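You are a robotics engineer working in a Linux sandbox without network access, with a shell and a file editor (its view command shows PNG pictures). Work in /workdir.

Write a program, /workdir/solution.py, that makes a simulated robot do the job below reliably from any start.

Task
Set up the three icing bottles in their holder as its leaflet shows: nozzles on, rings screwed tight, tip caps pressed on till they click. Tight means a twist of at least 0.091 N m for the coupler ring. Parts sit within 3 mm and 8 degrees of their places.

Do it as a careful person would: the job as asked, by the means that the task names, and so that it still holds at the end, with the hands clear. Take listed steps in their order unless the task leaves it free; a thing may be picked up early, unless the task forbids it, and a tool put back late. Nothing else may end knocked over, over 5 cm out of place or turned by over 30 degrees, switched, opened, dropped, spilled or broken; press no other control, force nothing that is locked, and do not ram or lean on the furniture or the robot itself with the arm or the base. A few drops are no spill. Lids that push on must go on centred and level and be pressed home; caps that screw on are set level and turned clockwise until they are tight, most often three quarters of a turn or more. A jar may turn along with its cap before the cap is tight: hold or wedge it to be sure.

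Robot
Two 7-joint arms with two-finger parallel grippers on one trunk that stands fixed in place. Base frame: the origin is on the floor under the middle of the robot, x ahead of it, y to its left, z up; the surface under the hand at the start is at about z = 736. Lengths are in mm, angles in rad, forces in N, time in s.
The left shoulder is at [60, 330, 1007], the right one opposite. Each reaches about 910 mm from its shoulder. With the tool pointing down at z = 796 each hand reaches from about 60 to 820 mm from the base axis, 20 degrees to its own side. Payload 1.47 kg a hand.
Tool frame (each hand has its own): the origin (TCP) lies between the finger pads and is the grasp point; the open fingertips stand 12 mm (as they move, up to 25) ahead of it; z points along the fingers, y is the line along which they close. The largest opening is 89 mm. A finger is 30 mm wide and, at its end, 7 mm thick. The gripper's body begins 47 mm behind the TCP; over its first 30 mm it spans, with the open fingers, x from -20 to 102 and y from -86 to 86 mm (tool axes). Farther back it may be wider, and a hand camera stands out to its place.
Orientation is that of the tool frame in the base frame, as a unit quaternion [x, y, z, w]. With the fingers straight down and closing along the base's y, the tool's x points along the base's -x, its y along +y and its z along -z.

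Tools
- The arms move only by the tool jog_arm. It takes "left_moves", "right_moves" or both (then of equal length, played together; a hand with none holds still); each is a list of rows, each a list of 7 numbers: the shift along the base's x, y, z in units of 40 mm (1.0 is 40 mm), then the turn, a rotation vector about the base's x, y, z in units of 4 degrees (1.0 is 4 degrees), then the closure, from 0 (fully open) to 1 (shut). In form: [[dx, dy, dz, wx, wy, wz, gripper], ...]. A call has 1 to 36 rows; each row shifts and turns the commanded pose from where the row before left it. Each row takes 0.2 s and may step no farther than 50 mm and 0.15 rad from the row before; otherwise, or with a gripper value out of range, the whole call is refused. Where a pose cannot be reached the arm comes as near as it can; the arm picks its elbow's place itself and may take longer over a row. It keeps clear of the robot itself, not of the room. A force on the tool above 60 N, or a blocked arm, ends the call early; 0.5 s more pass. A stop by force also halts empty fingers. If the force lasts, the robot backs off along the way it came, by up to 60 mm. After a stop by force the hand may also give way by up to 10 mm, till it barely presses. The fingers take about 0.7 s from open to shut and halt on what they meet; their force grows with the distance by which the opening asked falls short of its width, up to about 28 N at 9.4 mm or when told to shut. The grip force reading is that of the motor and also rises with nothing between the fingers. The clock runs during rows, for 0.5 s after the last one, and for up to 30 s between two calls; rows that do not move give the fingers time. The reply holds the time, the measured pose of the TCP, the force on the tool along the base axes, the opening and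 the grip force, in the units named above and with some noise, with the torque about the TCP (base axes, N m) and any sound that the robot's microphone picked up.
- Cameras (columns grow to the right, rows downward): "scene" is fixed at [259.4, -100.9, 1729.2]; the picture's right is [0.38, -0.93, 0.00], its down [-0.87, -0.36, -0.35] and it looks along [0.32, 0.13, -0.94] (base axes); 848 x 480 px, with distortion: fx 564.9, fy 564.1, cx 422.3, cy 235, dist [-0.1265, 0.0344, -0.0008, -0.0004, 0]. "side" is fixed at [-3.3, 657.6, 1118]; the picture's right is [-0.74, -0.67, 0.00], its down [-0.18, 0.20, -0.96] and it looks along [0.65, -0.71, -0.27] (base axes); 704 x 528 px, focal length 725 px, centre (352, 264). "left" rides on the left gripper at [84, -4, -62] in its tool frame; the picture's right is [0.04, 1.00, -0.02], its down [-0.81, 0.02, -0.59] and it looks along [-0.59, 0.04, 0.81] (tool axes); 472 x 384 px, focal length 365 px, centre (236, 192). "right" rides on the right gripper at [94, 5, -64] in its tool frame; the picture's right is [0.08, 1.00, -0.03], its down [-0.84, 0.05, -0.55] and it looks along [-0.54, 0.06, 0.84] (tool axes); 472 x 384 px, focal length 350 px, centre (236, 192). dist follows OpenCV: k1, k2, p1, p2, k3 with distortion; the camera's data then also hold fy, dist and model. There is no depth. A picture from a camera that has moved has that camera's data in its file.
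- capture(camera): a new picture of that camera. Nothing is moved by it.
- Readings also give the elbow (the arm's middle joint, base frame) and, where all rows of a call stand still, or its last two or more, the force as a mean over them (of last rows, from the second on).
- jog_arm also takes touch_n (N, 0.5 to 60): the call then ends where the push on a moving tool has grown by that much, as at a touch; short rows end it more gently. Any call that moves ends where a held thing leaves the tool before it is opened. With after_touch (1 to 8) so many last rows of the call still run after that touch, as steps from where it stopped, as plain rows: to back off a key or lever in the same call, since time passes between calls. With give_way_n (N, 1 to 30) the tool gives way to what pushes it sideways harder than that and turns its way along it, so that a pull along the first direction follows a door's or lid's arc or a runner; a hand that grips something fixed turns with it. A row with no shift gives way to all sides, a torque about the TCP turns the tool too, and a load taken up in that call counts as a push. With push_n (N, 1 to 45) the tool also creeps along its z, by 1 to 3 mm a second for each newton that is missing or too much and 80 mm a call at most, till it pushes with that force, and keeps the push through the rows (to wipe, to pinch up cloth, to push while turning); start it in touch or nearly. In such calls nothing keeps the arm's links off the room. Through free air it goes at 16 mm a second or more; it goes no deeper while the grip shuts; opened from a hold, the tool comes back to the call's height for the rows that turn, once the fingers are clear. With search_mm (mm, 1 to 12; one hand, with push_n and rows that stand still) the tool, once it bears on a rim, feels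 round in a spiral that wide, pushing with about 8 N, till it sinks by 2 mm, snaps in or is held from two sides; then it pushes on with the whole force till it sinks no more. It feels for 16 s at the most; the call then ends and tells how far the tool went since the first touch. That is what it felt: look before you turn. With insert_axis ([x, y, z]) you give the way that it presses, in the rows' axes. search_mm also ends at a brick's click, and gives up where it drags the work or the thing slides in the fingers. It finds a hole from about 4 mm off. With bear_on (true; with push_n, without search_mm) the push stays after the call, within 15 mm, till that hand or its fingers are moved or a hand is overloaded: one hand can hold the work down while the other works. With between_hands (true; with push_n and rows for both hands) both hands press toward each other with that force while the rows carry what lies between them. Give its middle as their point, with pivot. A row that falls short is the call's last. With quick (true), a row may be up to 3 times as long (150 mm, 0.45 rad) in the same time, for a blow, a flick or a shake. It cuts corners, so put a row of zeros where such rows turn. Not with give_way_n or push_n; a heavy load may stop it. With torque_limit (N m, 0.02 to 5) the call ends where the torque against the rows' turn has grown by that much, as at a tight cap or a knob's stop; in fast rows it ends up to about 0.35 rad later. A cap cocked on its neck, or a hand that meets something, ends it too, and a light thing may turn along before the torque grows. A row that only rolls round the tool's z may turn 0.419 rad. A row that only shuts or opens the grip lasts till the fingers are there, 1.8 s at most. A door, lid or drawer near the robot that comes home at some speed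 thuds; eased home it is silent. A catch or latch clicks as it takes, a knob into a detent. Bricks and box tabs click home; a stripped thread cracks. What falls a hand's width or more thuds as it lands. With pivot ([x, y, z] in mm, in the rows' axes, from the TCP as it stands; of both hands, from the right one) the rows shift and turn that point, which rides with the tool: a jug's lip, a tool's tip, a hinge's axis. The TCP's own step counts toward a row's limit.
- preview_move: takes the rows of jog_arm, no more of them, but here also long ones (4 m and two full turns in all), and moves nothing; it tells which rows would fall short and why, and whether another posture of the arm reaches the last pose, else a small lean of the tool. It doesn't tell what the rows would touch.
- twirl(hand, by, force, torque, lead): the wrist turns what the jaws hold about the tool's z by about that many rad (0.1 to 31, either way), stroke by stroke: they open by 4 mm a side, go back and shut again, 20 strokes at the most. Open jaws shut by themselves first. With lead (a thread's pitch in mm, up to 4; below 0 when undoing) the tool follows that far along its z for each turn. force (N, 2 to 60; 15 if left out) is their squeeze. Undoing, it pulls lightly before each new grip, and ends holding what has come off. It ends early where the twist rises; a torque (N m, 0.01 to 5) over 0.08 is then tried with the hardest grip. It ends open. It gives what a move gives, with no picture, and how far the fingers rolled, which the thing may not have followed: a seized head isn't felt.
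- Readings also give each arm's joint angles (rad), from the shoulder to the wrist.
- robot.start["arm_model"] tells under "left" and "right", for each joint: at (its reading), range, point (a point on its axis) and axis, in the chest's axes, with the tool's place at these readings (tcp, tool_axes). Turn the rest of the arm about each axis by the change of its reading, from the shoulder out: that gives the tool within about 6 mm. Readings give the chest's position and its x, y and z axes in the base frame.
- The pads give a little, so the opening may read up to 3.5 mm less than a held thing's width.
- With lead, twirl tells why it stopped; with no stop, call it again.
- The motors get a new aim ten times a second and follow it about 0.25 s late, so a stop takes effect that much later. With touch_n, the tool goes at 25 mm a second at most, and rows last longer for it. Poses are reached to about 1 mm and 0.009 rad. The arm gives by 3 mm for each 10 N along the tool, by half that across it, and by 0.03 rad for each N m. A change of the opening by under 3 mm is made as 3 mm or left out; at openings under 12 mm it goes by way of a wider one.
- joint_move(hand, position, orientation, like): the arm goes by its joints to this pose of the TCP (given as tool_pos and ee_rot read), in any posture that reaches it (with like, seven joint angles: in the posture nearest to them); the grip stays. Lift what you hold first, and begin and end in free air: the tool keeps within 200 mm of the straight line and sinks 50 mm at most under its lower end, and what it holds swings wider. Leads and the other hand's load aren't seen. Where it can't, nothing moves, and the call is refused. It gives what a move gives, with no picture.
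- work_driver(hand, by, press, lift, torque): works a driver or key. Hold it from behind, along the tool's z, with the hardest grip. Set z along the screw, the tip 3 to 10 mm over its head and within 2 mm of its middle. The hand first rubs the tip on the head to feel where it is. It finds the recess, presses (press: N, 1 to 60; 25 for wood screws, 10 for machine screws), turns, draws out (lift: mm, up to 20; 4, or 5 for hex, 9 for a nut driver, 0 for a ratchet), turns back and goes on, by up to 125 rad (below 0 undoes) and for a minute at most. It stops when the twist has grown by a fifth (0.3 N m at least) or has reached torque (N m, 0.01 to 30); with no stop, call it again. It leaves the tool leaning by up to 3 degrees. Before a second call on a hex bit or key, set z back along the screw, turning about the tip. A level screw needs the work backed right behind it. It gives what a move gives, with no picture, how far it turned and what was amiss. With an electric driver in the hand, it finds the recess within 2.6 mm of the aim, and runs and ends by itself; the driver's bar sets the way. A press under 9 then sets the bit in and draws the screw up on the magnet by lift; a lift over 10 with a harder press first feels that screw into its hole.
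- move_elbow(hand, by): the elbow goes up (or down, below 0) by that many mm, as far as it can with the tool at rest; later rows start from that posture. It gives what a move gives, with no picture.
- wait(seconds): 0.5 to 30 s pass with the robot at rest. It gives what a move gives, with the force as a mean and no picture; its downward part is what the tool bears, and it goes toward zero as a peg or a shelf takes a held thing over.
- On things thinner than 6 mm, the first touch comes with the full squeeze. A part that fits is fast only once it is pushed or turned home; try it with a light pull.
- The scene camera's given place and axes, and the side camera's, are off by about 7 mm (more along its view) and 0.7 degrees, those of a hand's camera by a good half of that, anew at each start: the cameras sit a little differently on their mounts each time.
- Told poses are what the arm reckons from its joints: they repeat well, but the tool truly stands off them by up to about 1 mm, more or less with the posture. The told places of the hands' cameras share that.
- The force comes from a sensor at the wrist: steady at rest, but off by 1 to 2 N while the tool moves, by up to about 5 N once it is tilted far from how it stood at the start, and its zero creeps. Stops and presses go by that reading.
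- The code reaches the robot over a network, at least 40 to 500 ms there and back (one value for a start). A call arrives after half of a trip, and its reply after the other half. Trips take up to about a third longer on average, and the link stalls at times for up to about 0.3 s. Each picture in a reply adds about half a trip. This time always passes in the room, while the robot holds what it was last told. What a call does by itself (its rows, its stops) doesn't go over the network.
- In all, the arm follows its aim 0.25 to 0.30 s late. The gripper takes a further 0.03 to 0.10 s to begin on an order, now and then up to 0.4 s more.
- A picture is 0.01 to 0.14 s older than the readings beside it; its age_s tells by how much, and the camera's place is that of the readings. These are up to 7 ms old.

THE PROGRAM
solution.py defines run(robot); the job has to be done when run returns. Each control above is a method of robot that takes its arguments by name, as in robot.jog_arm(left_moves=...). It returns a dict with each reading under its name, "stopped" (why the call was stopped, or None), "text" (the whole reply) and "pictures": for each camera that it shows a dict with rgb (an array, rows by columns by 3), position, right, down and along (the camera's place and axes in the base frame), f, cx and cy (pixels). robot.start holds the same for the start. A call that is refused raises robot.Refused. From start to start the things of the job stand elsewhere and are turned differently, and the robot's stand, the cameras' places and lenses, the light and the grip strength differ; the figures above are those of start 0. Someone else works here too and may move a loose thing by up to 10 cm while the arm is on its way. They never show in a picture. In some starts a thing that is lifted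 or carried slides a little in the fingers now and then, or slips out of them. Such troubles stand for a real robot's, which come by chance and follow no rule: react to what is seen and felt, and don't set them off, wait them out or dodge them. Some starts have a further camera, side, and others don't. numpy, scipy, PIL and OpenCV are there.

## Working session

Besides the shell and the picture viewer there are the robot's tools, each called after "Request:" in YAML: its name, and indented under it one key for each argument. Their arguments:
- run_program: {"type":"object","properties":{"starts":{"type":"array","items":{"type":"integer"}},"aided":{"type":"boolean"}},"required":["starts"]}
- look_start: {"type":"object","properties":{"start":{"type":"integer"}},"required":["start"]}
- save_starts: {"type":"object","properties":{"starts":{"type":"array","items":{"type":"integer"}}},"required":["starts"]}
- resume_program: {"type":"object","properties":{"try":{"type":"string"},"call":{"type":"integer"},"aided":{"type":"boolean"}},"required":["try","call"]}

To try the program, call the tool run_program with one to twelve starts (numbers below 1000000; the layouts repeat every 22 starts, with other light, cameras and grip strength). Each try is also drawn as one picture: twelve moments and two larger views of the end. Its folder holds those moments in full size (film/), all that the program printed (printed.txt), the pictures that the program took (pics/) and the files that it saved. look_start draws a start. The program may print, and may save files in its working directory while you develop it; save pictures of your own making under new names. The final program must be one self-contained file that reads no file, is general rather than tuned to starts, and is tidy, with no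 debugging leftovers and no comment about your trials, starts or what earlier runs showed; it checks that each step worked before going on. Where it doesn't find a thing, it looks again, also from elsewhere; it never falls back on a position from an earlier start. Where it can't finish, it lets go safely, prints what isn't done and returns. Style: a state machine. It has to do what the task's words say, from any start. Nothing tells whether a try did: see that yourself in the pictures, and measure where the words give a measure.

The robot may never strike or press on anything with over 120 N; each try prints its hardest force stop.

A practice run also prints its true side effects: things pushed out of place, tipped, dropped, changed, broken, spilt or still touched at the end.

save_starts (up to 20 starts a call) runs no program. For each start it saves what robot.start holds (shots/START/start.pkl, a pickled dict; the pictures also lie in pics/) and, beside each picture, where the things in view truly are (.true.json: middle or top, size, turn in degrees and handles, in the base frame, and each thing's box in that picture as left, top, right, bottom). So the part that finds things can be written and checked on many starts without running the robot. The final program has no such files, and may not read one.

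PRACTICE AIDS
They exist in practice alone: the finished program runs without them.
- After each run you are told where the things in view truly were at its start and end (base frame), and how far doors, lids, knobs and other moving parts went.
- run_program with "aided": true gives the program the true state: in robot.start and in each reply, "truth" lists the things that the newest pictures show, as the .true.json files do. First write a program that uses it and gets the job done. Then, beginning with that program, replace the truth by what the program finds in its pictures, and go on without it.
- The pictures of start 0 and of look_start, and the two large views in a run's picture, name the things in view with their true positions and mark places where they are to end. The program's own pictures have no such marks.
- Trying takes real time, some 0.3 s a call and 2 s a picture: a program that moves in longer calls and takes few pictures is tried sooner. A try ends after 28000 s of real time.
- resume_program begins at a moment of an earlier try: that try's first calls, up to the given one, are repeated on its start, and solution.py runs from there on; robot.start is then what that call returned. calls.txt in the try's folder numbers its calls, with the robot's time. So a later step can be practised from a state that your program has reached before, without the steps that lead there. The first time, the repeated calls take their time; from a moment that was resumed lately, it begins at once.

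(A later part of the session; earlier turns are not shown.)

```bash
cd /workdir/dev && cat src/00_header.py src/10_geometry.py src/20_solids.py src/25_kinds.py
```

```text
"""Sets up three icing bottles in their holder, as the leaflet shows."""

import itertools
from dataclasses import dataclass, field, replace
from enum import IntEnum
from functools import cached_property

import cv2
import numpy as np
from numpy.linalg import inv, norm
from scipy.spatial import ConvexHull, cKDTree
from scipy.spatial.transform import Rotation

# ---------------------------------------------------------------------------------------------
# Geometry
# ---------------------------------------------------------------------------------------------

UP = np.array([0.0, 0.0, 1.0])


def unit(vector):
    vector = np.asarray(vector, float)
    return vector / (norm(vector, axis=-1, keepdims=True) + 1e-12)


def shift(x=0.0, y=0.0, z=0.0):
    pose = np.eye(4)
    pose[:3, 3] = x, y, z
    return pose


def turn(x=0.0, y=0.0, z=0.0):
    """The turn by a rotation vector, given in degrees."""
    pose = np.eye(4)
    pose[:3, :3] = cv2.Rodrigues(np.radians(np.array([x, y, z], float)))[0]
    return pose


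def moved(pose, step, pivot):
    """The pose after a turn by step[3:] about the pivot and a shift by step[:3]."""
    return shift(*(pivot + step[:3])) @ turn(*step[3:]) @ shift(*-pivot) @ pose


def apply(pose, points):
    return np.asarray(points, float) @ pose[:3, :3].T + pose[:3, 3]


def bearing(vector):
    return np.degrees(np.arctan2(vector[1], vector[0]))


def wrap(angle, period=360.0):
    return (angle + period / 2) % period - period / 2


def angle_between(a, b):
    return np.degrees(np.arccos(np.clip(np.sum(unit(a) * unit(b), axis=-1), -1, 1)))


def swing(a, b):
    """The shortest rotation vector that takes direction a to direction b."""
    axis = np.cross(a, b)
    if norm(axis) < 1e-9:
        axis = np.cross(a, np.roll(a, 1) + [0.1, 0.2, 0.3])
    return unit(axis) * angle_between(a, b)


def difference(a, b):
    """The shift and the rotation vector, in base axes, that lead from pose a to pose b."""
    rotation = Rotation.from_matrix(b[:3, :3] @ a[:3, :3].T).as_rotvec(degrees=True)
    return np.concatenate([b[:3, 3] - a[:3, 3], rotation])


def distance(a, b):
    return float(norm(np.asarray(a) - b))


def pointing(azimuth, lean=0.0):
    """A tool with its camera towards the azimuth and its fingers leaning that way from straight down."""
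    return turn(z=azimuth) @ turn(y=-lean) @ turn(x=180)


def heading(tool):
    """The azimuth of a tool's camera side, and the swing that leans the tool from straight down."""
    lean = swing(-UP, tool[:3, 2])
    return bearing((turn(*-lean) @ tool)[:3, 0]), lean


def lattice(low, high, spacing):
    """Points that fill a box, its faces included."""
    ranges = [np.linspace(a, b, int(np.ceil((b - a) / spacing)) + 1) for a, b in zip(low, high)]
    return np.stack(np.meshgrid(*ranges, indexing="ij"), axis=-1).reshape(-1, len(ranges))


def lathe(profile, sides=24):
    """The corners of a round body with the given (radius, height) profile."""
    angles = np.arange(sides) * 2 * np.pi / sides
    ring = np.column_stack([np.cos(angles), np.sin(angles), np.zeros(sides)]) * (1 + 3.3 / sides ** 2)
    return np.vstack([ring * radius + UP * height for radius, height in profile])


def cuboid(low, high):
    return np.array(list(itertools.product(*zip(low, high))), float)


def rounded_cuboid(half_width, height, radius):
    ball = unit([d for d in itertools.product((0, 0.45, 1), repeat=3) if max(d) == 1])
    corner = ball * radius + [half_width - radius, half_width - radius, height / 2 - radius]
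    return np.vstack([corner * signs for signs in cuboid([-1] * 3, [1] * 3)]) + UP * height / 2


def rectangle(half_x, half_y):
    return np.array([[-1, -1, 0], [1, -1, 0], [1, 1, 0], [-1, 1, 0]]) * [half_x, half_y, 0.0]


# ---------------------------------------------------------------------------------------------
# Shapes
# ---------------------------------------------------------------------------------------------

class Solid:
    """A union of convex pieces, with the lines that a camera can see of it.

    Marks and hollows are closed lines on its faces, counterclockwise as seen from outside.
    A hollow is darker than its rim. A dark solid shows only its outline.
    """

    def __init__(self, pieces, marks=(), hollows=(), spacing=1.0, dark=False):
        hulls = [ConvexHull(piece) for piece in pieces]
        self.corners = np.vstack(pieces)
        self.middle = (self.corners.min(0) + self.corners.max(0)) / 2
        self.radius = norm(self.corners - self.middle, axis=1).max()
        self.planes = [np.unique(hull.equations.round(5), axis=0) for hull in hulls]
        self.skins = [self.skin(piece, planes, 2.5 * spacing) for piece, planes in zip(pieces, self.planes)]
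        groups = [self.hull_lines(hull) for hull in hulls] + [self.loop_lines(loop) for loop in marks]
        plain = sum(map(len, groups))
        lines = np.vstack(groups + [self.loop_lines(loop) for loop in hollows])
        ends = np.cumsum(norm(lines[:, 1] - lines[:, 0], axis=1))
        stations = np.arange(spacing / 2, ends[-1], spacing)
        index = np.searchsorted(ends, stations)
        self.tangents = unit(lines[index, 1] - lines[index, 0])
        self.points = lines[index, 1] - self.tangents * (ends[index] - stations)[:, None]
        self.sides = lines[index, 2:]
        bend = angle_between(self.sides[:, 0], self.sides[:, 1])
        self.sharp = (bend > (180 if dark else 50)) | (bend < 0.1)
        self.darkening = np.where((index >= plain)[:, None], np.cross(self.sides[:, 0], self.tangents),
                                  -self.sides.sum(1) * dark)

    @staticmethod
    def hull_lines(hull):
        """For each edge: its two ends and the normals of its two faces."""
        face, side = np.nonzero(hull.neighbors > np.arange(len(hull.neighbors))[:, None])
        ends = [hull.points[hull.simplices[face, (side + k) % 3]] for k in (1, 2)]
        normals = [hull.equations[f, :3] for f in (face, hull.neighbors[face, side])]
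        return np.stack(ends + normals, axis=1)[angle_between(*normals) > 0.5]

    @staticmethod
    def loop_lines(loop):
        normal = np.broadcast_to(unit(np.cross(loop[1] - loop[0], loop[2] - loop[1])), loop.shape)
        return np.stack([loop, np.roll(loop, -1, axis=0), normal, normal], axis=1)

    @staticmethod
    def skin(corners, planes, spacing):
        """Points spread over the surface of a convex piece."""
        points = lattice(corners.min(0), corners.max(0), spacing)
        heights = points @ planes[:, :3].T + planes[:, 3]
        height = heights.max(1)
        points -= planes[heights.argmax(1), :3] * height[:, None]
        return points[(height < 0.3 * spacing) & (height > -0.6 * spacing)]

    def hides(self, points, eye):
        hidden = np.zeros(len(points), bool)
        for planes in self.planes:
            rate = (eye - points) @ planes[:, :3].T + 1e-9
            crossing = -(points @ planes[:, :3].T + planes[:, 3] + 0.15) / rate
            hidden |= np.where(rate < 0, crossing, 0).max(1, initial=0) < np.where(rate > 0, crossing, 1).min(1, initial=1)
        return hidden

    def outline(self, eye):
        """The numbers of the line points that show as edges."""
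        facing = np.einsum("nsk,nk->ns", self.sides, eye - self.points) > 0
        index = np.flatnonzero((facing[:, 0] != facing[:, 1]) | (self.sharp & facing.any(1)))
        return index[~self.hides(self.points[index], eye)] if len(self.planes) > 1 else index


@dataclass(eq=False)
class Thing:
    solid: Solid
    pose: np.ndarray
    size: np.ndarray = field(default_factory=lambda: np.ones(3))

    @property
    def frame(self):
        return self.pose * np.append(self.size, 1)

    @property
    def foot(self):
        return self.pose[:3, 3]

    @property
    def axis(self):
        return self.pose[:3, 2]

    @property
    def middle(self):
        return apply(self.frame, self.solid.middle)

    @property
    def corners(self):
        return apply(self.frame, self.solid.corners)

    @property
    def surface(self):
        return apply(self.frame, np.vstack(self.solid.skins + [self.solid.corners]))

    def at(self, pose):
        return replace(self, pose=pose)

    def swollen(self, by):
        """The thing, larger by about this much on every side."""
        larger = replace(self, size=self.size + 2 * by / np.ptp(self.solid.corners, axis=0))
        return larger.at(shift(*(self.middle - larger.middle)) @ self.pose)

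    def hides(self, points, eye):
        local = inv(self.frame)
        points, eye = apply(local, points), apply(local, eye)
        hidden = norm(np.cross(self.solid.middle - eye, unit(points - eye)), axis=1) < self.solid.radius
        if hidden.any():
            hidden[hidden] = self.solid.hides(points[hidden], eye)
        return hidden


SOCKETS = np.array([[k * 83.7, 7.33, 8.2] for k in (-1, 0, 1)])
DOTS = np.array([[k * 83.7, -29.4, 34.8] for k in (-1, 0, 1)])
HOLDER = Solid([cuboid([-127.5, -43.75, 0], [127.5, 43.75, 34.8])],
               marks=[lathe([(9.17, 0)]) + dot for dot in DOTS],
               hollows=[rectangle(22.4, 22.4) + [x, y, 34.8] for x, y, _ in SOCKETS], spacing=2.5)
BOARD_HEIGHT = 8.0
BOARD = Solid([cuboid([-100, -100, 0], [100, 100, BOARD_HEIGHT])], spacing=2.5)
SHEET = turn(x=63)
PAPER = Solid([apply(SHEET, cuboid([-210, 0, -0.5], [210, 297, 0]))], spacing=6)
LEAFLET = Solid([np.vstack([PAPER.corners, [[-210, 193, 0], [210, 193, 0]]])], spacing=6)

BOTTLE = Solid([rounded_cuboid(21.3, 71.4, 5.9), lathe([(18.6, 70.5), (17.4, 75.8), (11.9, 81.9)]),
                lathe([(10.95, 81.5), (10.95, 94.7)]), lathe([(6.8, 94.4), (5.5, 104)])], spacing=1.6)
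NOZZLE_TIPS = {"gold": [(4.9, 27), (3.0, 32.7)], "silver": [(4.4, 26), (1.25, 32.7)], "black": [(4.0, 27), (1.5, 32.7)]}
NOZZLES = {colour: Solid([lathe([(8.8, 0.8), (8.8, 8), (8.1, 14), (6.7, 20)] + tip), lathe([(11.07, 0), (11.07, 1.1)])],
                         hollows=[lathe([(7.7, 0)])[::-1]]) for colour, tip in NOZZLE_TIPS.items()}
RING = Solid([lathe([(15.45, 0), (15.45, 14.06), (14.7, 15.3)])],
             hollows=[lathe([(9.34, 15.3)]), lathe([(12.3, 0)])[::-1]])
CAP = Solid([lathe([(10.23, 0), (10.23, 13.5), (8.36, 18.1)])], hollows=[lathe([(7.4, 0)])[::-1]])

FINGER = Solid([cuboid([-15, 0, -24], [15, 7.16, 0])], dark=True)
FINGER_SHADE = Solid([np.vstack([cuboid([-16, 0.3, -60], [16, 8.5, 1]), cuboid([-17, 0.3, -60], [17, 26, -38])])], spacing=9)


def fingertip(opening):
    """How far the fingertips stand ahead of the TCP."""
    return np.sqrt(55 ** 2 - (opening / 2 - 9.1) ** 2) - 30.6


def fingers(solid, tool, opening):
    return [Thing(solid, tool @ turn(z=side) @ shift(0, opening / 2, fingertip(opening))) for side in (0, 180)]


# ---------------------------------------------------------------------------------------------
# The parts of the set. Lengths are those of a set of the usual size.
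# ---------------------------------------------------------------------------------------------

@dataclass
class Shade:
    """A colour's usual tint against the table's, and how much it varies."""
    mean: tuple
    spread: tuple

    def misfit(self, tints):
        return (((tints - self.mean) / self.spread) ** 2).sum(-1)


TABLE_SHADE = Shade((-0.05, 0.01, 0.0), (0.35, 0.035, 0.04))
WOOD_SHADE = Shade((-0.15, 0.36, -0.27), (0.4, 0.085, 0.12))


@dataclass(eq=False)
class Kind:
    name: str
    solids: dict     # by colour
    shades: dict     # by colour
    tilts: tuple     # the tilts at which it can rest on a flat top
    width: float     # where it is gripped
    band: tuple      # the heights between which it may be gripped
    lowest: float    # how far down the fingers may reach when it is set in its place
    seat: float      # the height of its foot over the bottle's, when it is just set down
    home: float      # the same, when it is fast
    depth: float     # how far it goes over or into what lies below
    square: bool = False


BOTTLE_KIND = Kind(
    "bottle", dict.fromkeys(("pink", "blue", "green"), BOTTLE),
    {"pink": Shade((-0.1, 0.45, 0.14), (0.3, 0.1, 0.1)), "blue": Shade((-0.05, 0.0, 0.16), (0.3, 0.07, 0.06)),
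     "green": Shade((-0.15, -0.04, -0.22), (0.3, 0.07, 0.07))},
    tilts=(0, 90), width=42.6, band=(38, 62), lowest=32, seat=0, home=0, depth=27, square=True)
NOZZLE_KIND = Kind(
    "nozzle", NOZZLES,
    {"gold": Shade((-0.7, 0.45, -0.8), (0.3, 0.16, 0.25)), "black": Shade((-1.2, 0.16, -0.05), (0.25, 0.14, 0.1)),
     "silver": Shade((-0.36, 0.21, -0.11), (0.22, 0.11, 0.1))},
    tilts=(0, 102), width=17.6, band=(2, 9), lowest=1.8, seat=95, home=95, depth=9)
RING_KIND = Kind(
    "ring", {"white": RING}, {"white": Shade((0.05, 0.15, 0.03), (0.3, 0.055, 0.06))},
    tilts=(0, 90, 180), width=31.0, band=(3, 13), lowest=-4, seat=89.6, home=84, depth=38)
CAP_KIND = Kind(
    "cap", dict.fromkeys(("pink", "blue", "green"), CAP),
    {"pink": Shade((-0.42, 0.8, 0.35), (0.35, 0.16, 0.17)), "blue": Shade((-0.55, -0.22, 0.46), (0.35, 0.13, 0.11)),
     "green": Shade((-0.67, -0.47, -0.5), (0.35, 0.16, 0.15))},
    tilts=(0, 90, 180), width=20.4, band=(3, 13), lowest=-9, seat=115, home=113.6, depth=13)


@dataclass(eq=False)
class Part(Thing):
    kind: Kind = None
    colour: str = ""

    def __str__(self):
        return f"{self.colour} {self.kind.name}"

    @property
    def tilt(self):
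        return angle_between(self.axis, UP)

    def resting(self, place, attitude):
        """The part in this attitude, with its middle over the place and its lowest point at the place's height."""
        turned = self.at(attitude)
        return self.at(shift(*(place - np.append(turned.middle[:2], turned.corners[:, 2].min()))) @ attitude)
```

```bash
cd /workdir/dev && cat src/30_views.py src/40_finding.py
```

```text
# ---------------------------------------------------------------------------------------------
# Pictures, and matching shapes to them
# ---------------------------------------------------------------------------------------------

DIRECTIONS = 12
BORDER = 160


@dataclass(eq=False)
class Camera:
    """What has been learnt of a camera: how it sits off its told place, and how it shows the table."""
    mount: np.ndarray = field(default_factory=lambda: np.eye(4))
    table: np.ndarray = None


class View:
    """One picture, with the place that it was taken from."""

    def __init__(self, camera, picture, tool=None, opening=None):
        self.camera, self.tool, self.opening = camera, tool, opening
        self.focal = picture["f"]
        self.centre = np.array([picture["cx"], picture["cy"]]) - 0.5
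        self.told = shift(*picture["position"])
        axes = np.column_stack([picture[name] for name in ("right", "down", "along")])
        self.told[:3, :3] = Rotation.from_matrix(axes).as_matrix()
        rgb = np.asarray(picture["rgb"], np.float32)
        if picture.get("dist") is not None:
            lens, ideal = (np.array([[self.focal, 0, self.centre[0]], [0, fy, self.centre[1]], [0, 0, 1]])
                           for fy in (picture["fy"], self.focal))
            maps = cv2.initUndistortRectifyMap(lens, np.array(picture["dist"]), None, ideal, rgb.shape[1::-1], cv2.CV_32F)
            rgb = cv2.remap(rgb, *maps, cv2.INTER_CUBIC, borderMode=cv2.BORDER_REPLICATE)
        self.image = cv2.GaussianBlur(rgb, (0, 0), 0.7)
        self.screens = [] if tool is None else fingers(FINGER_SHADE, tool, opening)

    @property
    def pose(self):
        return self.told @ self.camera.mount

    @property
    def eye(self):
        return self.pose[:3, 3]

    def project(self, points):
        local = apply(inv(self.pose), points)
        return local[..., :2] / np.maximum(local[..., 2:], 1) * self.focal + self.centre

    def onto(self, pixels, height):
        """The points at this height that the pixels show."""
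        rays = np.insert((np.asarray(pixels, float) - self.centre) / self.focal, 2, 1, axis=-1) @ self.pose[:3, :3].T
        return self.eye + rays * (height - self.eye[2]) / np.minimum(rays[..., 2:], -1e-3)

    def shows(self, points, blockers=(), margin=3):
        pixels = self.project(points)
        shown = ((pixels > margin) & (pixels < np.array(self.image.shape[1::-1]) - 1 - margin)).all(1)
        for blocker in blockers:
            shown[shown] = ~blocker.hides(points[shown], self.eye)
        return shown

    def colours(self, points):
        return sample(self.image, self.project(points))

    def tints(self, points):
        return tint(self.colours(points)) - self.camera.table

    @cached_property
    def slopes(self):
        """The colour's slopes to the right and downward. Hue counts more than brightness, which shadows change."""
        vivid = 2 * self.image - 1.4 * self.image.mean(2, keepdims=True)
        return np.dstack([cv2.Sobel(vivid, -1, *order, scale=1 / 8) for order in ((1, 0), (0, 1))])

    @cached_property
    def contrast(self):
        """For each pixel, the strength of the colour step and the direction across it."""
        steps = ((self.slopes[..., :3] + 1j * self.slopes[..., 3:]) ** 2).sum(2)
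        return np.sqrt(np.abs(steps)), np.angle(steps) / 2

    @cached_property
    def grain(self):
        return float(np.median(self.contrast[0]))

    def certainty(self, strength):
        """How surely a colour step of this strength is an edge, from 0 to 1."""
        return np.clip((strength - 2 * self.grain - 0.5) / (2 * self.grain + 3), 0, 1)

    @cached_property
    def edges(self):
        """For each direction, a map of how near an edge of that direction is. The maps have a border."""
        strength, angle = self.contrast
        pixels = np.dstack(np.indices(strength.shape)[::-1])
        across = np.dstack([np.cos(angle), np.sin(angle)])
        crest = (strength >= sample(strength, pixels + across)) & (strength >= sample(strength, pixels - across))
        thin = self.certainty(strength) * crest
        maps = []
        for k in range(DIRECTIONS):
            near = (thin * np.clip(6 * np.cos(angle - k * np.pi / DIRECTIONS) ** 2 - 4.6, 0, 1)).astype(np.float32)
            for fading, shape in ((0.9, cv2.MORPH_CROSS), (0.6, cv2.MORPH_RECT), (0.4, cv2.MORPH_CROSS)):
                near = np.maximum(near, fading * cv2.dilate(near, cv2.getStructuringElement(shape, (3, 3))))
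            maps.append(np.pad(near, BORDER))
        return np.array(maps)

    @cached_property
    def roundness(self):
        """A map of where edges of all directions lie close together, as they do around a small thing."""
        maps = [cv2.blur(edges[BORDER:-BORDER, BORDER:-BORDER], (self.window,) * 2) for edges in self.edges]
        return np.sort(maps, axis=0)[:DIRECTIONS * 2 // 3].mean(0).clip(0)

    @property
    def window(self):
        return 19 if self.tool is None else 39

    @cached_property
    def background(self):
        """Each pixel's tint, and how likely the table or wood is to have it."""
        tints = tint(self.image) - self.camera.table
        return tints, np.exp(-TABLE_SHADE.misfit(tints) / 2) + np.exp(-WOOD_SHADE.misfit(tints) / 2) + 0.02

    def share(self, shade):
        """A map of how much of each pixel's neighbourhood has this shade."""
        tints, background = self.background
        likely = np.exp(-shade.misfit(tints) / 2)
        return cv2.GaussianBlur((likely / (likely + background)).astype(np.float32), (0, 0), self.window / 6)

    def lines(self, thing, blockers=None):
        """A thing's edge points, how their pixels move across the edge when they move, and their darker side."""
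        solid, frame, pose = thing.solid, thing.frame, self.pose
        index = solid.outline(apply(inv(frame), self.eye))
        if blockers is not None:
            index = index[self.shows(apply(frame, solid.points[index]), blockers)]
        points = apply(frame, solid.points[index])
        across = np.cross(self.eye - points, solid.tangents[index] @ frame[:3, :3].T)
        depth = (points - self.eye) @ pose[:3, 2]
        rates = across * (self.focal / (depth * norm(across @ pose[:3, :2], axis=1) + 1e-9))[:, None]
        return points, rates, np.sign((rates @ frame[:3, :3] * solid.darkening[index]).sum(1))

    def telling(self, thing, points, darker):
        """Which edge points belong to a hollow or to the outer outline."""
        return (darker != 0) | ~thing.hides(2 * points - self.eye, self.eye)

    def measure(self, thing, reach, blockers):
        """The visible lines, with how many pixels off each point an edge lies and how sure that edge is."""
        points, rates, darker = self.lines(thing, blockers)
        if not len(points):
            return points, rates, darker, np.zeros(0), np.zeros(0)
        across = unit(rates @ self.pose[:3, :2])[:, None]
        offsets = np.arange(-np.ceil(reach) - 1, np.ceil(reach) + 1.5)
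        slopes = sample(self.slopes, self.project(points)[:, None] + across * offsets[:, None])
        step = slopes[..., :3] * across[..., :1] + slopes[..., 3:] * across[..., 1:]
        strength = norm(step, axis=2)
        sure = self.certainty(strength) * np.clip(6 * (strength / (norm(slopes, axis=2) + 1e-6)) ** 2 - 4.2, 0, 1)
        sure *= step.sum(2) * darker[:, None] <= 0
        before, here, after = strength[:, :-2], strength[:, 1:-1], strength[:, 2:]
        sure = sure[:, 1:-1] * ((here > before) & (here >= after))
        off = offsets[1:-1] + np.clip((after - before) / np.maximum(4 * here - 2 * (before + after), 1e-6), -0.5, 0.5)
        best = np.arange(len(points)), (sure * np.sqrt(here) * np.exp(-(off / reach) ** 2)).argmax(1)
        return points, rates, darker, off[best], sure[best]


def tint(rgb):
    """Brightness, redness and blueness, on a scale on which a colour cast is a plain offset."""
    logs = np.log(np.maximum(rgb, 0) + 8)
    return np.stack([logs.mean(-1), logs[..., 0] - logs[..., 1], logs[..., 2] - logs[..., 1]], axis=-1)


def sample(image, pixels):
    """The picture's values at fractional pixels."""
    count = pixels.size // 2
    rows = np.zeros((count // 256 + 1, 256, 2), np.float32)
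    rows.ravel()[:pixels.size] = pixels.ravel()
    values = cv2.remap(image, rows, None, cv2.INTER_LINEAR, borderMode=cv2.BORDER_REPLICATE)
    return values.reshape(rows.size // 2, -1)[:count].reshape(pixels.shape[:-1] + image.shape[2:])


def scan(thing, views, shifts, samples=70):
    """How well the pictures' edges agree with the thing, for each of many small shifts."""
    total, count = np.zeros(len(shifts)), 0
    for view in views:
        points, rates, _ = view.lines(thing, view.screens)
        if len(points) < 20:
            continue
        some = np.linspace(0, len(points) - 1, samples).astype(int)
        direction = np.round(bearing((rates[some] @ view.pose[:3, :2]).T) / 180 * DIRECTIONS).astype(int) % DIRECTIONS
        _, rows, columns = view.edges.shape
        index = np.round(view.project(points[some]) + BORDER).astype(int) @ [1, columns] + direction * rows * columns
        moves = np.round(view.project(thing.middle + shifts) - view.project(thing.middle))
        moves = np.clip(moves, -BORDER, BORDER).astype(int) @ [1, columns]
        total += view.edges.ravel()[moves[:, None] + index].mean(1)
        count += 1
    return total / len(views)


def freedom(place=(0, 0, 0), angle=(0, 0, 0), axes=np.eye(3), growth=(), mount=(0, 0)):
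    """The ways in which a fit may change a thing's pose and size and the camera's mount, each by its likely amount."""
    ways = np.zeros((12 + len(growth), 15))
    ways[:3, :3], ways[3:6, 3:6] = (axes * place).T, (axes * angle).T
    ways[6:12, 9:] = np.diag(np.repeat(mount, 3))
    ways[12:, 6:9] = np.reshape(growth, (-1, 3))
    return ways[ways.any(1)]


def fit(thing, views, ways, reaches=(4, 3, 2, 1.5), blockers=()):
    """The thing, changed in the given ways until its lines lie on the pictures' edges."""
    amounts = np.zeros(len(ways))
    calibrating = ways[:, 9:].any()
    for reach in reaches:
        rows, errors, weights = [], [], []
        for view in views:
            bodies = [(thing, view.screens + list(blockers))]
            if calibrating and view.tool is not None:
                bodies += [(finger, []) for finger in fingers(FINGER, view.tool, view.opening)]
            for body, others in bodies:
                points, rates, _, off, sure = view.measure(body, reach, others)
                axes, camera = body.pose[:3, :3], view.pose[:3, :3]
                own = np.hstack([rates, np.radians(np.cross(points - body.middle, rates)),
                                 (rates @ axes) * ((points - body.foot) @ axes)])
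                mount = np.hstack([rates @ camera, np.radians(np.cross(points - view.eye, rates)) @ camera])
                rows.append(np.hstack([own * (body is thing), -mount]) @ ways.T)
                errors.append(off)
                weights.append(sure)
        rows, errors, weights = np.vstack(rows), np.concatenate(errors), np.concatenate(weights)
        change = np.zeros(len(ways))
        for spread in reach * np.array([1, 0.5, 0.3, 0.3]):
            trusted = rows.T * weights / (1 + ((errors - rows @ change) / spread) ** 2) ** 2 / reach ** 2
            change = np.linalg.solve(trusted @ rows + np.eye(len(ways)), trusted @ errors - amounts)
        amounts += change
        step = change @ ways
        thing = replace(thing, pose=moved(thing.pose, step[:6], thing.middle), size=thing.size * (1 + step[6:9]))
        if calibrating:
            views[0].camera.mount = views[0].camera.mount @ shift(*step[9:12]) @ turn(*step[12:])
    return thing


def support(thing, views, blockers=()):
    """The share of the thing's outline and hollows that lies on edges. What is hidden counts half against it."""
    found = wanted = 0
    for view in views:
        points, _, darker = view.lines(thing)
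        wanted += 0.5 * view.telling(thing, points, darker).sum()
        points, rates, darker, off, sure = view.measure(thing, 2, view.screens + list(blockers))
        telling = view.telling(thing, points, darker)
        wanted += 0.5 * telling.sum()
        found += telling @ (sure * np.exp(-0.5 * off ** 2 / (0.8 ** 2 + (0.3 * norm(rates, axis=1)) ** 2)))
    return found / max(wanted, 1)


# ---------------------------------------------------------------------------------------------
# Finding things
# ---------------------------------------------------------------------------------------------

USUAL_TABLE = 736.0


def peaks(points, scores, apart, count, least):
    """The numbers of the best points that lie apart from each other."""
    scores, chosen = scores.copy(), []
    while len(chosen) < count and scores.max(initial=least) > least:
        chosen.append(scores.argmax())
        scores[norm(points[:, :2] - points[chosen[-1], :2], axis=1) < apart] = least
    return chosen


class TableMap:
    """The scene camera's picture, redrawn on a grid that lies on the table."""
    CELL = 4
    LOW, HIGH = (160, -860), (1080, 860)

    def __init__(self, view, height):
        self.view, self.height = view, height
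        self.shape = tuple(np.subtract(self.HIGH, self.LOW) // self.CELL + 1)
        self.points = lattice(self.LOW + (height,), self.HIGH + (height,), self.CELL)
        seen = view.shows(self.points)
        view.camera.table = np.median(tint(view.colours(self.points[seen & (abs(self.points[:, 0] - 600) < 250)])), axis=0)
        tints = cv2.GaussianBlur(view.tints(self.points).reshape(*self.shape, 3), (0, 0), 0.7).reshape(-1, 3)
        self.redness = tints[:, 1]
        self.bare = seen & (norm(tints[:, 1:] - [-0.02, 0], axis=1) < 0.11)
        hull = cv2.convexHull(cv2.findNonZero(self.grid(self.regions(self.opened(self.bare, 12))[0])))
        self.top = seen & (cv2.fillConvexPoly(np.zeros(self.shape, np.uint8), hull, 1).ravel() > 0)
        self.wood = self.top & (WOOD_SHADE.misfit(tints) < 9) & ~self.bare

    def grid(self, mask):
        return mask.reshape(self.shape).astype(np.uint8)

    def depth(self, mask):
        """How far inside the mask each point lies."""
        return cv2.distanceTransform(self.grid(mask), cv2.DIST_L2, 5).ravel().astype(float) * self.CELL

    def grown(self, mask, by):
        return self.depth(~mask) <= by

    def opened(self, mask, radius):
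        return self.grown(self.depth(mask) > radius, radius)

    def regions(self, mask, area=0):
        """The connected regions of at least this area, the largest first."""
        _, labels, stats, _ = cv2.connectedComponentsWithStats(self.grid(mask))
        areas = stats[1:, cv2.CC_STAT_AREA] * self.CELL ** 2
        return [labels.ravel() == k + 1 for k in np.argsort(-areas) if areas[k] >= area]

    def behind(self, things):
        return np.any([thing.hides(self.points, self.view.eye) for thing in things], axis=0)

    def cells(self, points):
        """The numbers of the grid points at which the picture shows these points."""
        eye = self.view.eye
        on_table = eye + (points - eye) * (self.height - eye[2]) / (points[..., 2:] - eye[2])
        index = np.round((on_table[..., :2] - self.LOW) / self.CELL).astype(int)
        return np.ravel_multi_index((index[..., 0], index[..., 1]), self.shape, mode="clip")

    def find_holder(self):
        centres = self.points[(self.depth(~self.opened(self.bare, 12)) > 22) & self.grown(self.wood, 30)]
        tiles = np.floor(centres[:, :2] / 150) @ [100, 1]
        found = []
        for tile in np.unique(tiles):
            places = self.view.onto(self.view.project(centres[tiles == tile]), self.height + DOTS[0, 2]) - UP * DOTS[0, 2]
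            for yaw, size in itertools.product(range(0, 360, 4), (0.94, 1.01)):
                guess = Thing(HOLDER, shift(*places.mean(0)) @ turn(z=yaw), np.full(3, size))
                scores = scan(guess, [self.view], places - guess.foot)
                found.append((scores.max(), guess.at(shift(*places[scores.argmax()]) @ turn(z=yaw))))
        return best_fit(found, [self.view], freedom((9, 9, 0), (0, 0, 4), growth=[[0.04] * 3]), count=10)

    def find_leaflet(self):
        """Looks for a sheet whose lower edge and sides are less green than the bare table next to them."""
        def step(inside, outside):
            inside, outside = self.cells(inside), self.cells(outside)
            return np.clip((self.redness[inside] - self.redness[outside]) / 0.06, 0, 1) * (self.redness[outside] < 0.08)

        rim = self.points[self.top & (step(self.points + [8, 0, 0], self.points - [8, 0, 0]) == 1)]
        edges = [(lattice([-200, 0, 0], [200, 0, 0], 20), [0, -13, 0])]
        edges += [(lattice([210 * side, 10, 0], [210 * side, 40, 0], 10), [9 * side, 0, 0]) for side in (-1, 1)]
        found = []
        for yaw in range(-130, -49, 2):
            sheet = turn(z=yaw) @ SHEET
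            scores = np.prod([step(*(rim[:, None] + apply(sheet, strip) for strip in (edge - out, edge + out))).mean(1) + 0.2
                              for edge, out in edges], axis=0)
            found += [(scores[k], Thing(PAPER, shift(*rim[k]) @ turn(z=yaw))) for k in peaks(rim, scores, 50, 1, 0)]
        return best_fit(found, [self.view], freedom((9, 9, 0), (0, 0, 3)), count=3, reaches=(9, 6, 4, 2))

    def find_boards(self, known):
        boards = []
        for region in self.regions(self.opened(self.wood & ~self.grown(self.behind(known), 6), 6), 12000):
            guesses = []
            for yaw in range(0, 90, 2):
                low, high = np.percentile(apply(turn(z=-yaw), self.points[region]), (2, 98), axis=0)
                size = np.append((high - low)[:2] / 190, 1)
                guesses.append((-size.prod(), Thing(BOARD, turn(z=yaw) @ shift(*(low + high) / 2), size)))
            score, board = best_fit(guesses, [self.view], BOARD_WAYS, 4, (7, 5, 3, 2), known)
            if score > 0.35:
                boards.append(board)
        return boards


BOARD_WAYS = freedom((6, 6, 0), (0, 0, 3), growth=[[0.04, 0, 0], [0, 0.04, 0]])


def best_fit(guesses, views, ways, count, reaches=(4, 3, 2, 1.5), blockers=()):
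    """Fits the best of the (score, thing) guesses. Gives the support of the best result, and that result."""
    fitted = [fit(thing, views, ways, reaches, blockers) for _, thing in sorted(guesses, key=lambda pair: -pair[0])[:count]]
    return max(((support(thing, views, blockers), thing) for thing in fitted), key=lambda pair: pair[0], default=(0, None))


def track(thing, views, ways, blockers=(), reach=10):
    """Finds a thing that stands about as expected, but may have been shifted sideways."""
    shifts = lattice([-reach, -reach, 0], [reach, reach, 0], 1)
    scores = scan(thing, views, shifts)
    guesses = [(scores[k], thing.at(shift(*shifts[k]) @ thing.pose)) for k in peaks(shifts, scores, 2.5, 2, 0)]
    return best_fit(guesses + [(0, thing)], views, ways, 3, (7, 5, 3, 2, 1.5), blockers)


def find_load(load, view):
    """Finds a part in the fingers. Its pose is in tool axes."""
    axes, part = view.tool[:3, :3], load.at(view.tool @ load.pose)
    score, found = best_fit([(0, part)], [view], freedom((0.6, 0.4, 0.6), (0.7, 1.5, 0.7), axes), 1, (6, 4, 3, 2))
    shifts = lattice([-16, 0, -12], [16, 0, 20], 1) @ axes.T
    guesses = []
    for angle in range(-32, 33, 8):
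        guess = part.at(moved(part.pose, np.append([0, 0, 0], axes[:, 1] * angle), apply(view.tool, [0, 0, 18])))
        scores = scan(guess, [view], shifts) - 0.004 * norm(shifts, axis=1) - 0.002 * abs(angle)
        guesses.append((scores.max(), guess.at(shift(*shifts[scores.argmax()]) @ guess.pose)))
    slid = best_fit(guesses, [view], freedom((3, 0.4, 3), (0.7, 6, 0.7), axes), 4, (6, 4, 3, 2))
    if slid[0] > score + 0.08:
        score, found = slid
    return score, load.at(inv(view.tool) @ found.pose)
```

```bash
cd /workdir/dev && cat src/45_world.py src/47_leaflet.py src/50_chain.py src/55_hand.py
```

```text
class World:
    """What is known of the table and of the things on it. A part whose place is unknown has no pose."""
    SURE = 0.5

    def __init__(self, holder, leaflet):
        self.holder, self.leaflet = holder, leaflet
        self.boards, self.parts = [], []
        self.chart, self.clutter = None, np.zeros((0, 3))

    @property
    def table(self):
        return self.holder.foot[2]

    @property
    def scale(self):
        return self.holder.size[0]

    def located(self, but=()):
        return [part for part in self.parts if part.pose is not None and part not in but]

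    def things(self, but=()):
        return [thing for thing in [self.holder, self.leaflet] + self.boards if thing not in but] + self.located(but)

    def blockers(self, but):
        return [thing.swollen(1.5) for thing in self.things(but + self.boards)]

    def obstacles(self, but=()):
        """Points on all that a hand must keep clear of."""
        wall = apply(self.leaflet.pose, lattice([-700, 210, 0], [700, 210, 500], 40))
        return np.vstack([thing.surface for thing in self.things(but)] + [self.clutter, wall])

    def free_places(self, wish, but):
        """A few places on the bare table, far from everything and near the wish."""
        chart = self.chart
        places = chart.points[chart.depth(chart.top) > 110][::7]
        rooms = cKDTree(self.obstacles(but)[:, :2]).query(places[:, :2])[0]
        scores = np.minimum(rooms, 110) - 0.15 * norm((places - wish)[:, :2], axis=1)
        return places[peaks(places, np.where(rooms > 50, scores, -99), 70, 3, -90)]

    def take_in(self, chart):
        self.chart = chart
        self.boards = chart.find_boards([self.holder, self.leaflet] + chart.view.screens)
        self.note_clutter()

    def note_clutter(self):
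        """Takes everything large and unknown in the overview for a mound."""
        chart = self.chart
        known = chart.grown(chart.behind(self.things() + chart.view.screens), 8)
        unknown = chart.opened(chart.top & ~chart.opened(chart.bare, 8) & ~known, 28)
        heights = np.minimum(25 + 1.5 * chart.depth(unknown), 120)
        self.clutter = (chart.points + np.outer(heights, UP))[chart.grown(unknown, 12)][::5]

    def move_holder(self, holder, stacked):
        """Notes a new pose of the holder; the parts in it go along."""
        for part in stacked:
            part.pose = holder.pose @ inv(self.holder.pose) @ part.pose
        self.holder.pose = holder.pose

    def ground(self, points):
        """The height of the top on which a part at each point would rest."""
        heights = np.full(len(points), self.table)
        for thing in self.boards + [self.holder]:
            over = (abs(apply(inv(thing.frame), points)) < thing.solid.corners.max(0))[:, :2].all(1)
            heights[over] = thing.corners[:, 2].max()
        local = apply(inv(self.holder.frame), points)[:, None, :2]
        heights[(abs(local - SOCKETS[:, :2]) < 18).all(2).any(1)] = self.table + SOCKETS[0, 2] * self.scale
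        return heights

    def likely_places(self, part, views, centre, radius):
        """Free places at which the pictures show something of the part's colour."""
        places = lattice(centre - [radius, radius, 0], centre + [radius, radius, 0], 5)
        places[:, 2] = self.ground(places)
        taken = np.vstack([apply(self.holder.frame, DOTS)] + [other.middle for other in self.located(but=[part])])
        places = places[norm(places[:, None, :2] - taken[:, :2], axis=2).min(1) > 16]
        points = places + UP * 0.6 * part.solid.middle[2]
        scores = np.ones(len(places))
        for view in views:
            likeness = view.share(part.kind.shades[part.colour]) * np.sqrt(view.roundness + 0.02 * part.kind.square)
            shown = view.shows(points, view.screens + self.blockers([part]), margin=8)
            scores *= (sample(likeness, view.project(points)) * shown) ** (1 / len(views))
        return places[peaks(places, scores, part.solid.radius, 5, max(0.002, 0.15 * scores.max()))]

    def examine(self, part, views, place):
        """The support of the pose near this place in which the part best matches the pictures, and that part."""
        reach = 0.45 * part.solid.radius + 8
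        shifts = lattice([-reach, -reach, 0], [reach, reach, 0], 2)
        around = lathe([(part.solid.radius, 0)], 12) + place
        shifts = np.vstack([shifts + UP * (height - place[2]) for height in {place[2], *self.ground(around)}])
        others = self.blockers([part])
        results = []
        for tilt in part.kind.tilts:
            guesses = []
            for yaw in range(0, 360 if tilt % 180 else 90 if part.kind.square else 1, 10):
                guess = part.resting(place, turn(z=yaw) @ turn(y=tilt))
                scores = scan(guess, views, shifts)
                guesses += [(scores[k], guess.at(shift(*shifts[k]) @ guess.pose)) for k in peaks(shifts, scores, 3, 2, 0.25)]
            results.append(best_fit(guesses, views, freedom((3, 3, 3), (1, 1, 6)), 3, blockers=others))
            if 0.25 < results[-1][0] < 0.8:
                leaning = [(0, results[-1][1].at(moved(results[-1][1].pose, np.append([0, 0, 0], lean), results[-1][1].middle)))
                           for lean in lathe([(14, 0)], 4)]
                score, thing = best_fit(leaning, views, freedom((4, 4, 4), (12, 12, 12)), 4, (5, 4, 3, 2, 1.5), others)
                results.append((score - 0.06, thing))
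        return max(results, key=lambda pair: pair[0] and pair[0] - 0.3 * self.belied(pair[1], views))

    @staticmethod
    def belied(part, views):
        """Whether a cap is dark where its closed end should show, or bright where its open end should."""
        if part.kind is not CAP_KIND or 45 < part.tilt < 135:
            return False
        end = part.solid.middle + UP * part.solid.middle[2] * np.sign(part.axis[2])
        inner, whole = (apply(part.frame, lathe([(radius, 0) for radius in radii]) + end) for radii in ((2, 4), (6, 7.5, 9)))
        darkness = np.mean([np.percentile(view.colours(whole).max(1), 75) / np.median(view.colours(inner).max(1)) for view in views])
        return (darkness > 1.35) != (part.tilt > 90)

    def colour_misfits(self, part, views, others):
        """For each colour of the part's kind, how badly it agrees with the pictures."""
        points = apply(part.frame, part.solid.skins[0])
        tints = []
        for view in views:
            shown = points[view.shows(points, view.screens + others + [part])]
            if len(shown):
                tints.append(np.median(view.tints(0.85 * shown + 0.15 * shown.mean(0)), axis=0))
        return {colour: shade.misfit(np.mean(tints, axis=0)) if tints else np.inf for colour, shade in part.kind.shades.items()}

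    def search(self, part, views, centre, radius):
        """Looks for the part around the centre, and notes its pose if it is there."""
        best = self.SURE
        for place in self.likely_places(part, views, centre, radius):
            score, found = self.examine(part, views, place)
            if score > best:
                misfits = self.colour_misfits(found, views, self.located(but=[part]))
                free = all(distance(found.middle, other.middle) > 0.7 * other.solid.radius for other in self.located(but=[part]))
                if free and misfits[part.colour] <= min(14, *misfits.values()):
                    best, part.pose = score, found.pose
            if best > 0.7:
                break
        return best > self.SURE


# Where the leaflet's steps draw the part of each socket: mm to the right of its middle, and up from its lower edge.
DRAWINGS = {NOZZLE_KIND: [(22.5, 219.3), (49.5, 214.8), (76.5, 209.4)],
            BOTTLE_KIND: [(22.5, 187.1), (49.5, 182.2), (76.5, 177.2)],
            CAP_KIND: [(-182.0, 88.6), (-155.5, 84.6), (-128.0, 81.2)]}


def read_leaflet(leaflet, view):
    return {NOZZLE_KIND: ("gold", "silver", "black")}


def dot_colours(holder, views):
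    tints = np.median([view.tints(apply(holder.frame, DOTS)) for view in views], axis=0)
    shades = CAP_KIND.shades
    return min(itertools.permutations(shades), key=lambda order: sum(shades[c].misfit(t) for c, t in zip(order, tints)))


# ---------------------------------------------------------------------------------------------
# The arms
# ---------------------------------------------------------------------------------------------

class Chain:
    """The joints of one arm. Works on many postures at once."""

    def __init__(self, model, chest):
        self.rest = np.array(model["at"])
        self.low, self.high = np.array(model["range"]).T
        self.axes = unit(model["axis"]) @ chest[:3, :3].T
        self.points = apply(chest, model["point"])
        self.shoulder = self.points[0]
        tool = shift(*model["tcp"])
        tool[:3, :3] = Rotation.from_matrix(np.array(model["tool_axes"]).T).as_matrix()
        self.tool = chest @ tool
        self.cross = np.array([np.cross(np.eye(3), axis) for axis in self.axes])

    def forward(self, joints):
        """The tool poses, and the axis of each joint with a point on it."""
        angles = (joints - self.rest)[:, :, None, None]
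        links = np.tile(np.eye(4), (len(joints), 7, 1, 1))
        links[..., :3, :3] += np.sin(angles) * self.cross + (1 - np.cos(angles)) * (self.cross @ self.cross)
        links[..., :3, 3] = self.points - (links[..., :3, :3] @ self.points[..., None])[..., 0]
        for k in range(1, 7):
            links[:, k] = links[:, k - 1] @ links[:, k]
        axes = (links[..., :3, :3] @ self.axes[..., None])[..., 0]
        points = (links[..., :3, :3] @ self.points[..., None])[..., 0] + links[..., :3, 3]
        return links[:, 6] @ self.tool, axes, points

    def follow(self, joints, goals, rounds=3, elbow_up=False):
        """The nearby postures that reach the goals, and by how many mm they still miss them."""
        lever = 200.0
        for left in range(rounds, -1, -1):
            tools, axes, points = self.forward(joints)
            spin = Rotation.from_matrix(goals[:, :3, :3] @ tools[:, :3, :3].transpose(0, 2, 1)).as_rotvec()
            error = np.hstack([goals[:, :3, 3] - tools[:, :3, 3], spin * lever])
            miss = norm(error, axis=1)
            if not left:
                return joints, miss
            jacobian = np.dstack([np.cross(axes, tools[:, None, :3, 3] - points), axes * lever])
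            if elbow_up:
                jacobian[:, 2] = 0
            normal = jacobian.transpose(0, 2, 1) @ jacobian + np.eye(6) * (20 + 0.05 * miss ** 2)[:, None, None]
            step = (jacobian @ np.linalg.solve(normal, error[..., None]))[..., 0]
            joints = joints + step / np.maximum(1, np.abs(step).max(1, keepdims=True) / 0.4)

    def solve(self, goals, wrist=1.2):
        """The postures with the elbow up that reach the goals, and by how many mm they miss them."""
        joints = np.tile([0, 0.5, 0, 1.8, 0, wrist, 0], (len(goals), 1))
        wrists = goals[:, :3, 3] - 200 * goals[:, :3, 2] - self.shoulder
        joints[:, 0] = np.radians(bearing(wrists.T)) * self.axes[0, 2]
        tools, axes, _ = self.forward(joints)
        rest = tools[:, :3, :3].transpose(0, 2, 1) @ goals[:, :3, :3]
        roll = np.arctan2(rest[:, 1, 0] - rest[:, 0, 1], rest[:, 0, 0] + rest[:, 1, 1])
        joints[:, 6] = roll * (axes[:, 6] * tools[:, :3, 2]).sum(1)
        joints, miss = self.follow(joints, goals, 16, elbow_up=True)
        joints[:, ::2] = wrap(joints[:, ::2], 2 * np.pi)
        flipped = abs(joints[:, 4]) > np.pi / 2
        if wrist > 0 and flipped.any():
            joints[flipped], miss[flipped] = self.solve(goals[flipped], -wrist)
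        return joints, miss

    def strain(self, joints, miss):
        """How awkward the postures are. Near a limit or a stretched elbow it is infinite."""
        spare = np.minimum(joints - self.low, self.high - joints).min(1)
        elbow, wrist = joints[:, 3], abs(joints[:, 5])
        cost = 2 * joints[:, 6] ** 2 + 2 * joints[:, 4] ** 2 + 40 * np.maximum(0.95 - elbow, 0) + 20 * np.maximum(0.3 - wrist, 0)
        return np.where((miss < 1) & (spare > 0.08) & (elbow > 0.62) & (abs(joints[:, 2]) < 1), cost, np.inf)


WIDEST = 89.0


class Setback(Exception):
    """A step did not work."""


class Hand:
    """One arm with its gripper and camera."""

    def __init__(self, robot, side):
        self.robot, self.side, self.reading = robot, side, robot.start
        chest = shift(*robot.start["chest position"])
        chest[:3, :3] = Rotation.from_matrix(np.array(robot.start["chest axes"]).T).as_matrix()
        self.chain = Chain(robot.start["arm_model"][side], chest)
        self.rest = shift(*self.chain.shoulder) @ shift(220, np.copysign(70, self.chain.shoulder[1])) @ pointing(0)
        self.camera = Camera()
        self.closure, self.heard = 0.0, ""
        picture = robot.start["pictures"].get(side) or robot.capture(camera=side)["pictures"][side]
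        self.lens = inv(self.tool) @ View(self.camera, picture).told

    @property
    def tool(self):
        pose = shift(*self.reading[self.side + "_tool_pos"])
        pose[:3, :3] = Rotation.from_quat(self.reading[self.side + "_ee_rot"]).as_matrix()
        return pose

    @property
    def joints(self):
        return np.array(self.reading[self.side + "_joint angles"])

    @property
    def opening(self):
        return self.reading[self.side + "_opening"]

    def call(self, control, **arguments):
        """Runs one of the robot's controls. Gives the reason if it was stopped."""
        try:
            self.reading = control(**arguments)
        except self.robot.Refused as refusal:
            raise Setback(f"a move was refused ({refusal})") from refusal
        self.heard += "".join(line for line in self.reading["text"].splitlines() if line.startswith("heard"))
        return self.reading["stopped"]

    def jog(self, change, count, still=0, **stops):
        """Shifts and turns the tool in so many equal rows, and then holds it for some more."""
        steps = [np.divide(change, [40, 40, 40, 4, 4, 4]) / count] * count + [np.zeros(6)] * still
        rows = [[*map(float, step), self.closure] for step in steps]
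        for first in range(0, len(rows), 36):
            stop = self.call(self.robot.jog_arm, **{self.side + "_moves": rows[first:first + 36]}, **stops)
            if stop:
                return stop
        return None

    def glide(self, goal, step=30, still=0, **stops):
        change = difference(self.tool, goal)
        return self.jog(change, int(max(norm(change[:3]) / step, norm(change[3:]) / 7)) + 1, still, **stops)

    def move(self, goal, still=0):
        """Goes straight through free air."""
        stop = self.glide(goal, still=still)
        if stop:
            raise Setback(stop)

    def feel(self, goal, force, step=4):
        """Goes straight until something is touched. Tells whether it was."""
        return bool(self.glide(goal, step, still=1, touch_n=force))

    def rise(self, by):
        return self.glide(shift(z=by) @ self.tool, step=20)

    def swing(self, joints):
        """Goes by the joints to this posture."""
        goal = self.chain.forward(joints[None])[0][0]
        stop = self.call(self.robot.joint_move, hand=self.side, position=goal[:3, 3].tolist(), like=joints.tolist(),
                         orientation=Rotation.from_matrix(goal[:3, :3]).as_quat().tolist())
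        if stop:
            raise Setback(stop)

    def grip(self, opening):
        closure = float(np.clip(1 - opening / WIDEST, 0, 1))
        if closure != self.closure:
            self.closure = closure
            self.jog(np.zeros(6), 1)

    def look(self):
        return View(self.camera, self.robot.capture(camera=self.side)["pictures"][self.side], self.tool, self.opening)

    def boxes(self, opening):
        """The low and high corners of boxes around the half of the hand with y > 0. The first two are the finger."""
        y, z = opening / 2, fingertip(opening)
        camera = apply(self.lens, [0, 0, -26]) * [1, 0, 1]
        return np.array([[[-15, y, z - 38], [15, y + 7.2, z]], [[-9, y, z - 38], [9, y + 11.5, z - 12]],
                         [[-16, y - 2, z - 52], [16, y + 26, z - 38]], [[-16, y, -95], [16, y + 42, z - 52]],
                         [[-26, -55, -90], [26, 55, -48]], [[-38, -55, -160], [38, 55, -90]],
                         [[-60, -35, -125], [-30, 35, -83]], [camera - [18, 24, 18], camera + [18, 24, 18]],
                         [[30, -14, -130], [90, 14, -88]], [[-50, -50, -300], [50, 50, -160]]])

    def body(self):
        """The hand as a rough shape, where it stands."""
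        corners = np.vstack([cuboid(low * [1, 0, 1] - high * [0, 1, 0], high) for low, high in self.boxes(self.opening)])
        return Thing(Solid([corners], spacing=15), self.tool)
```

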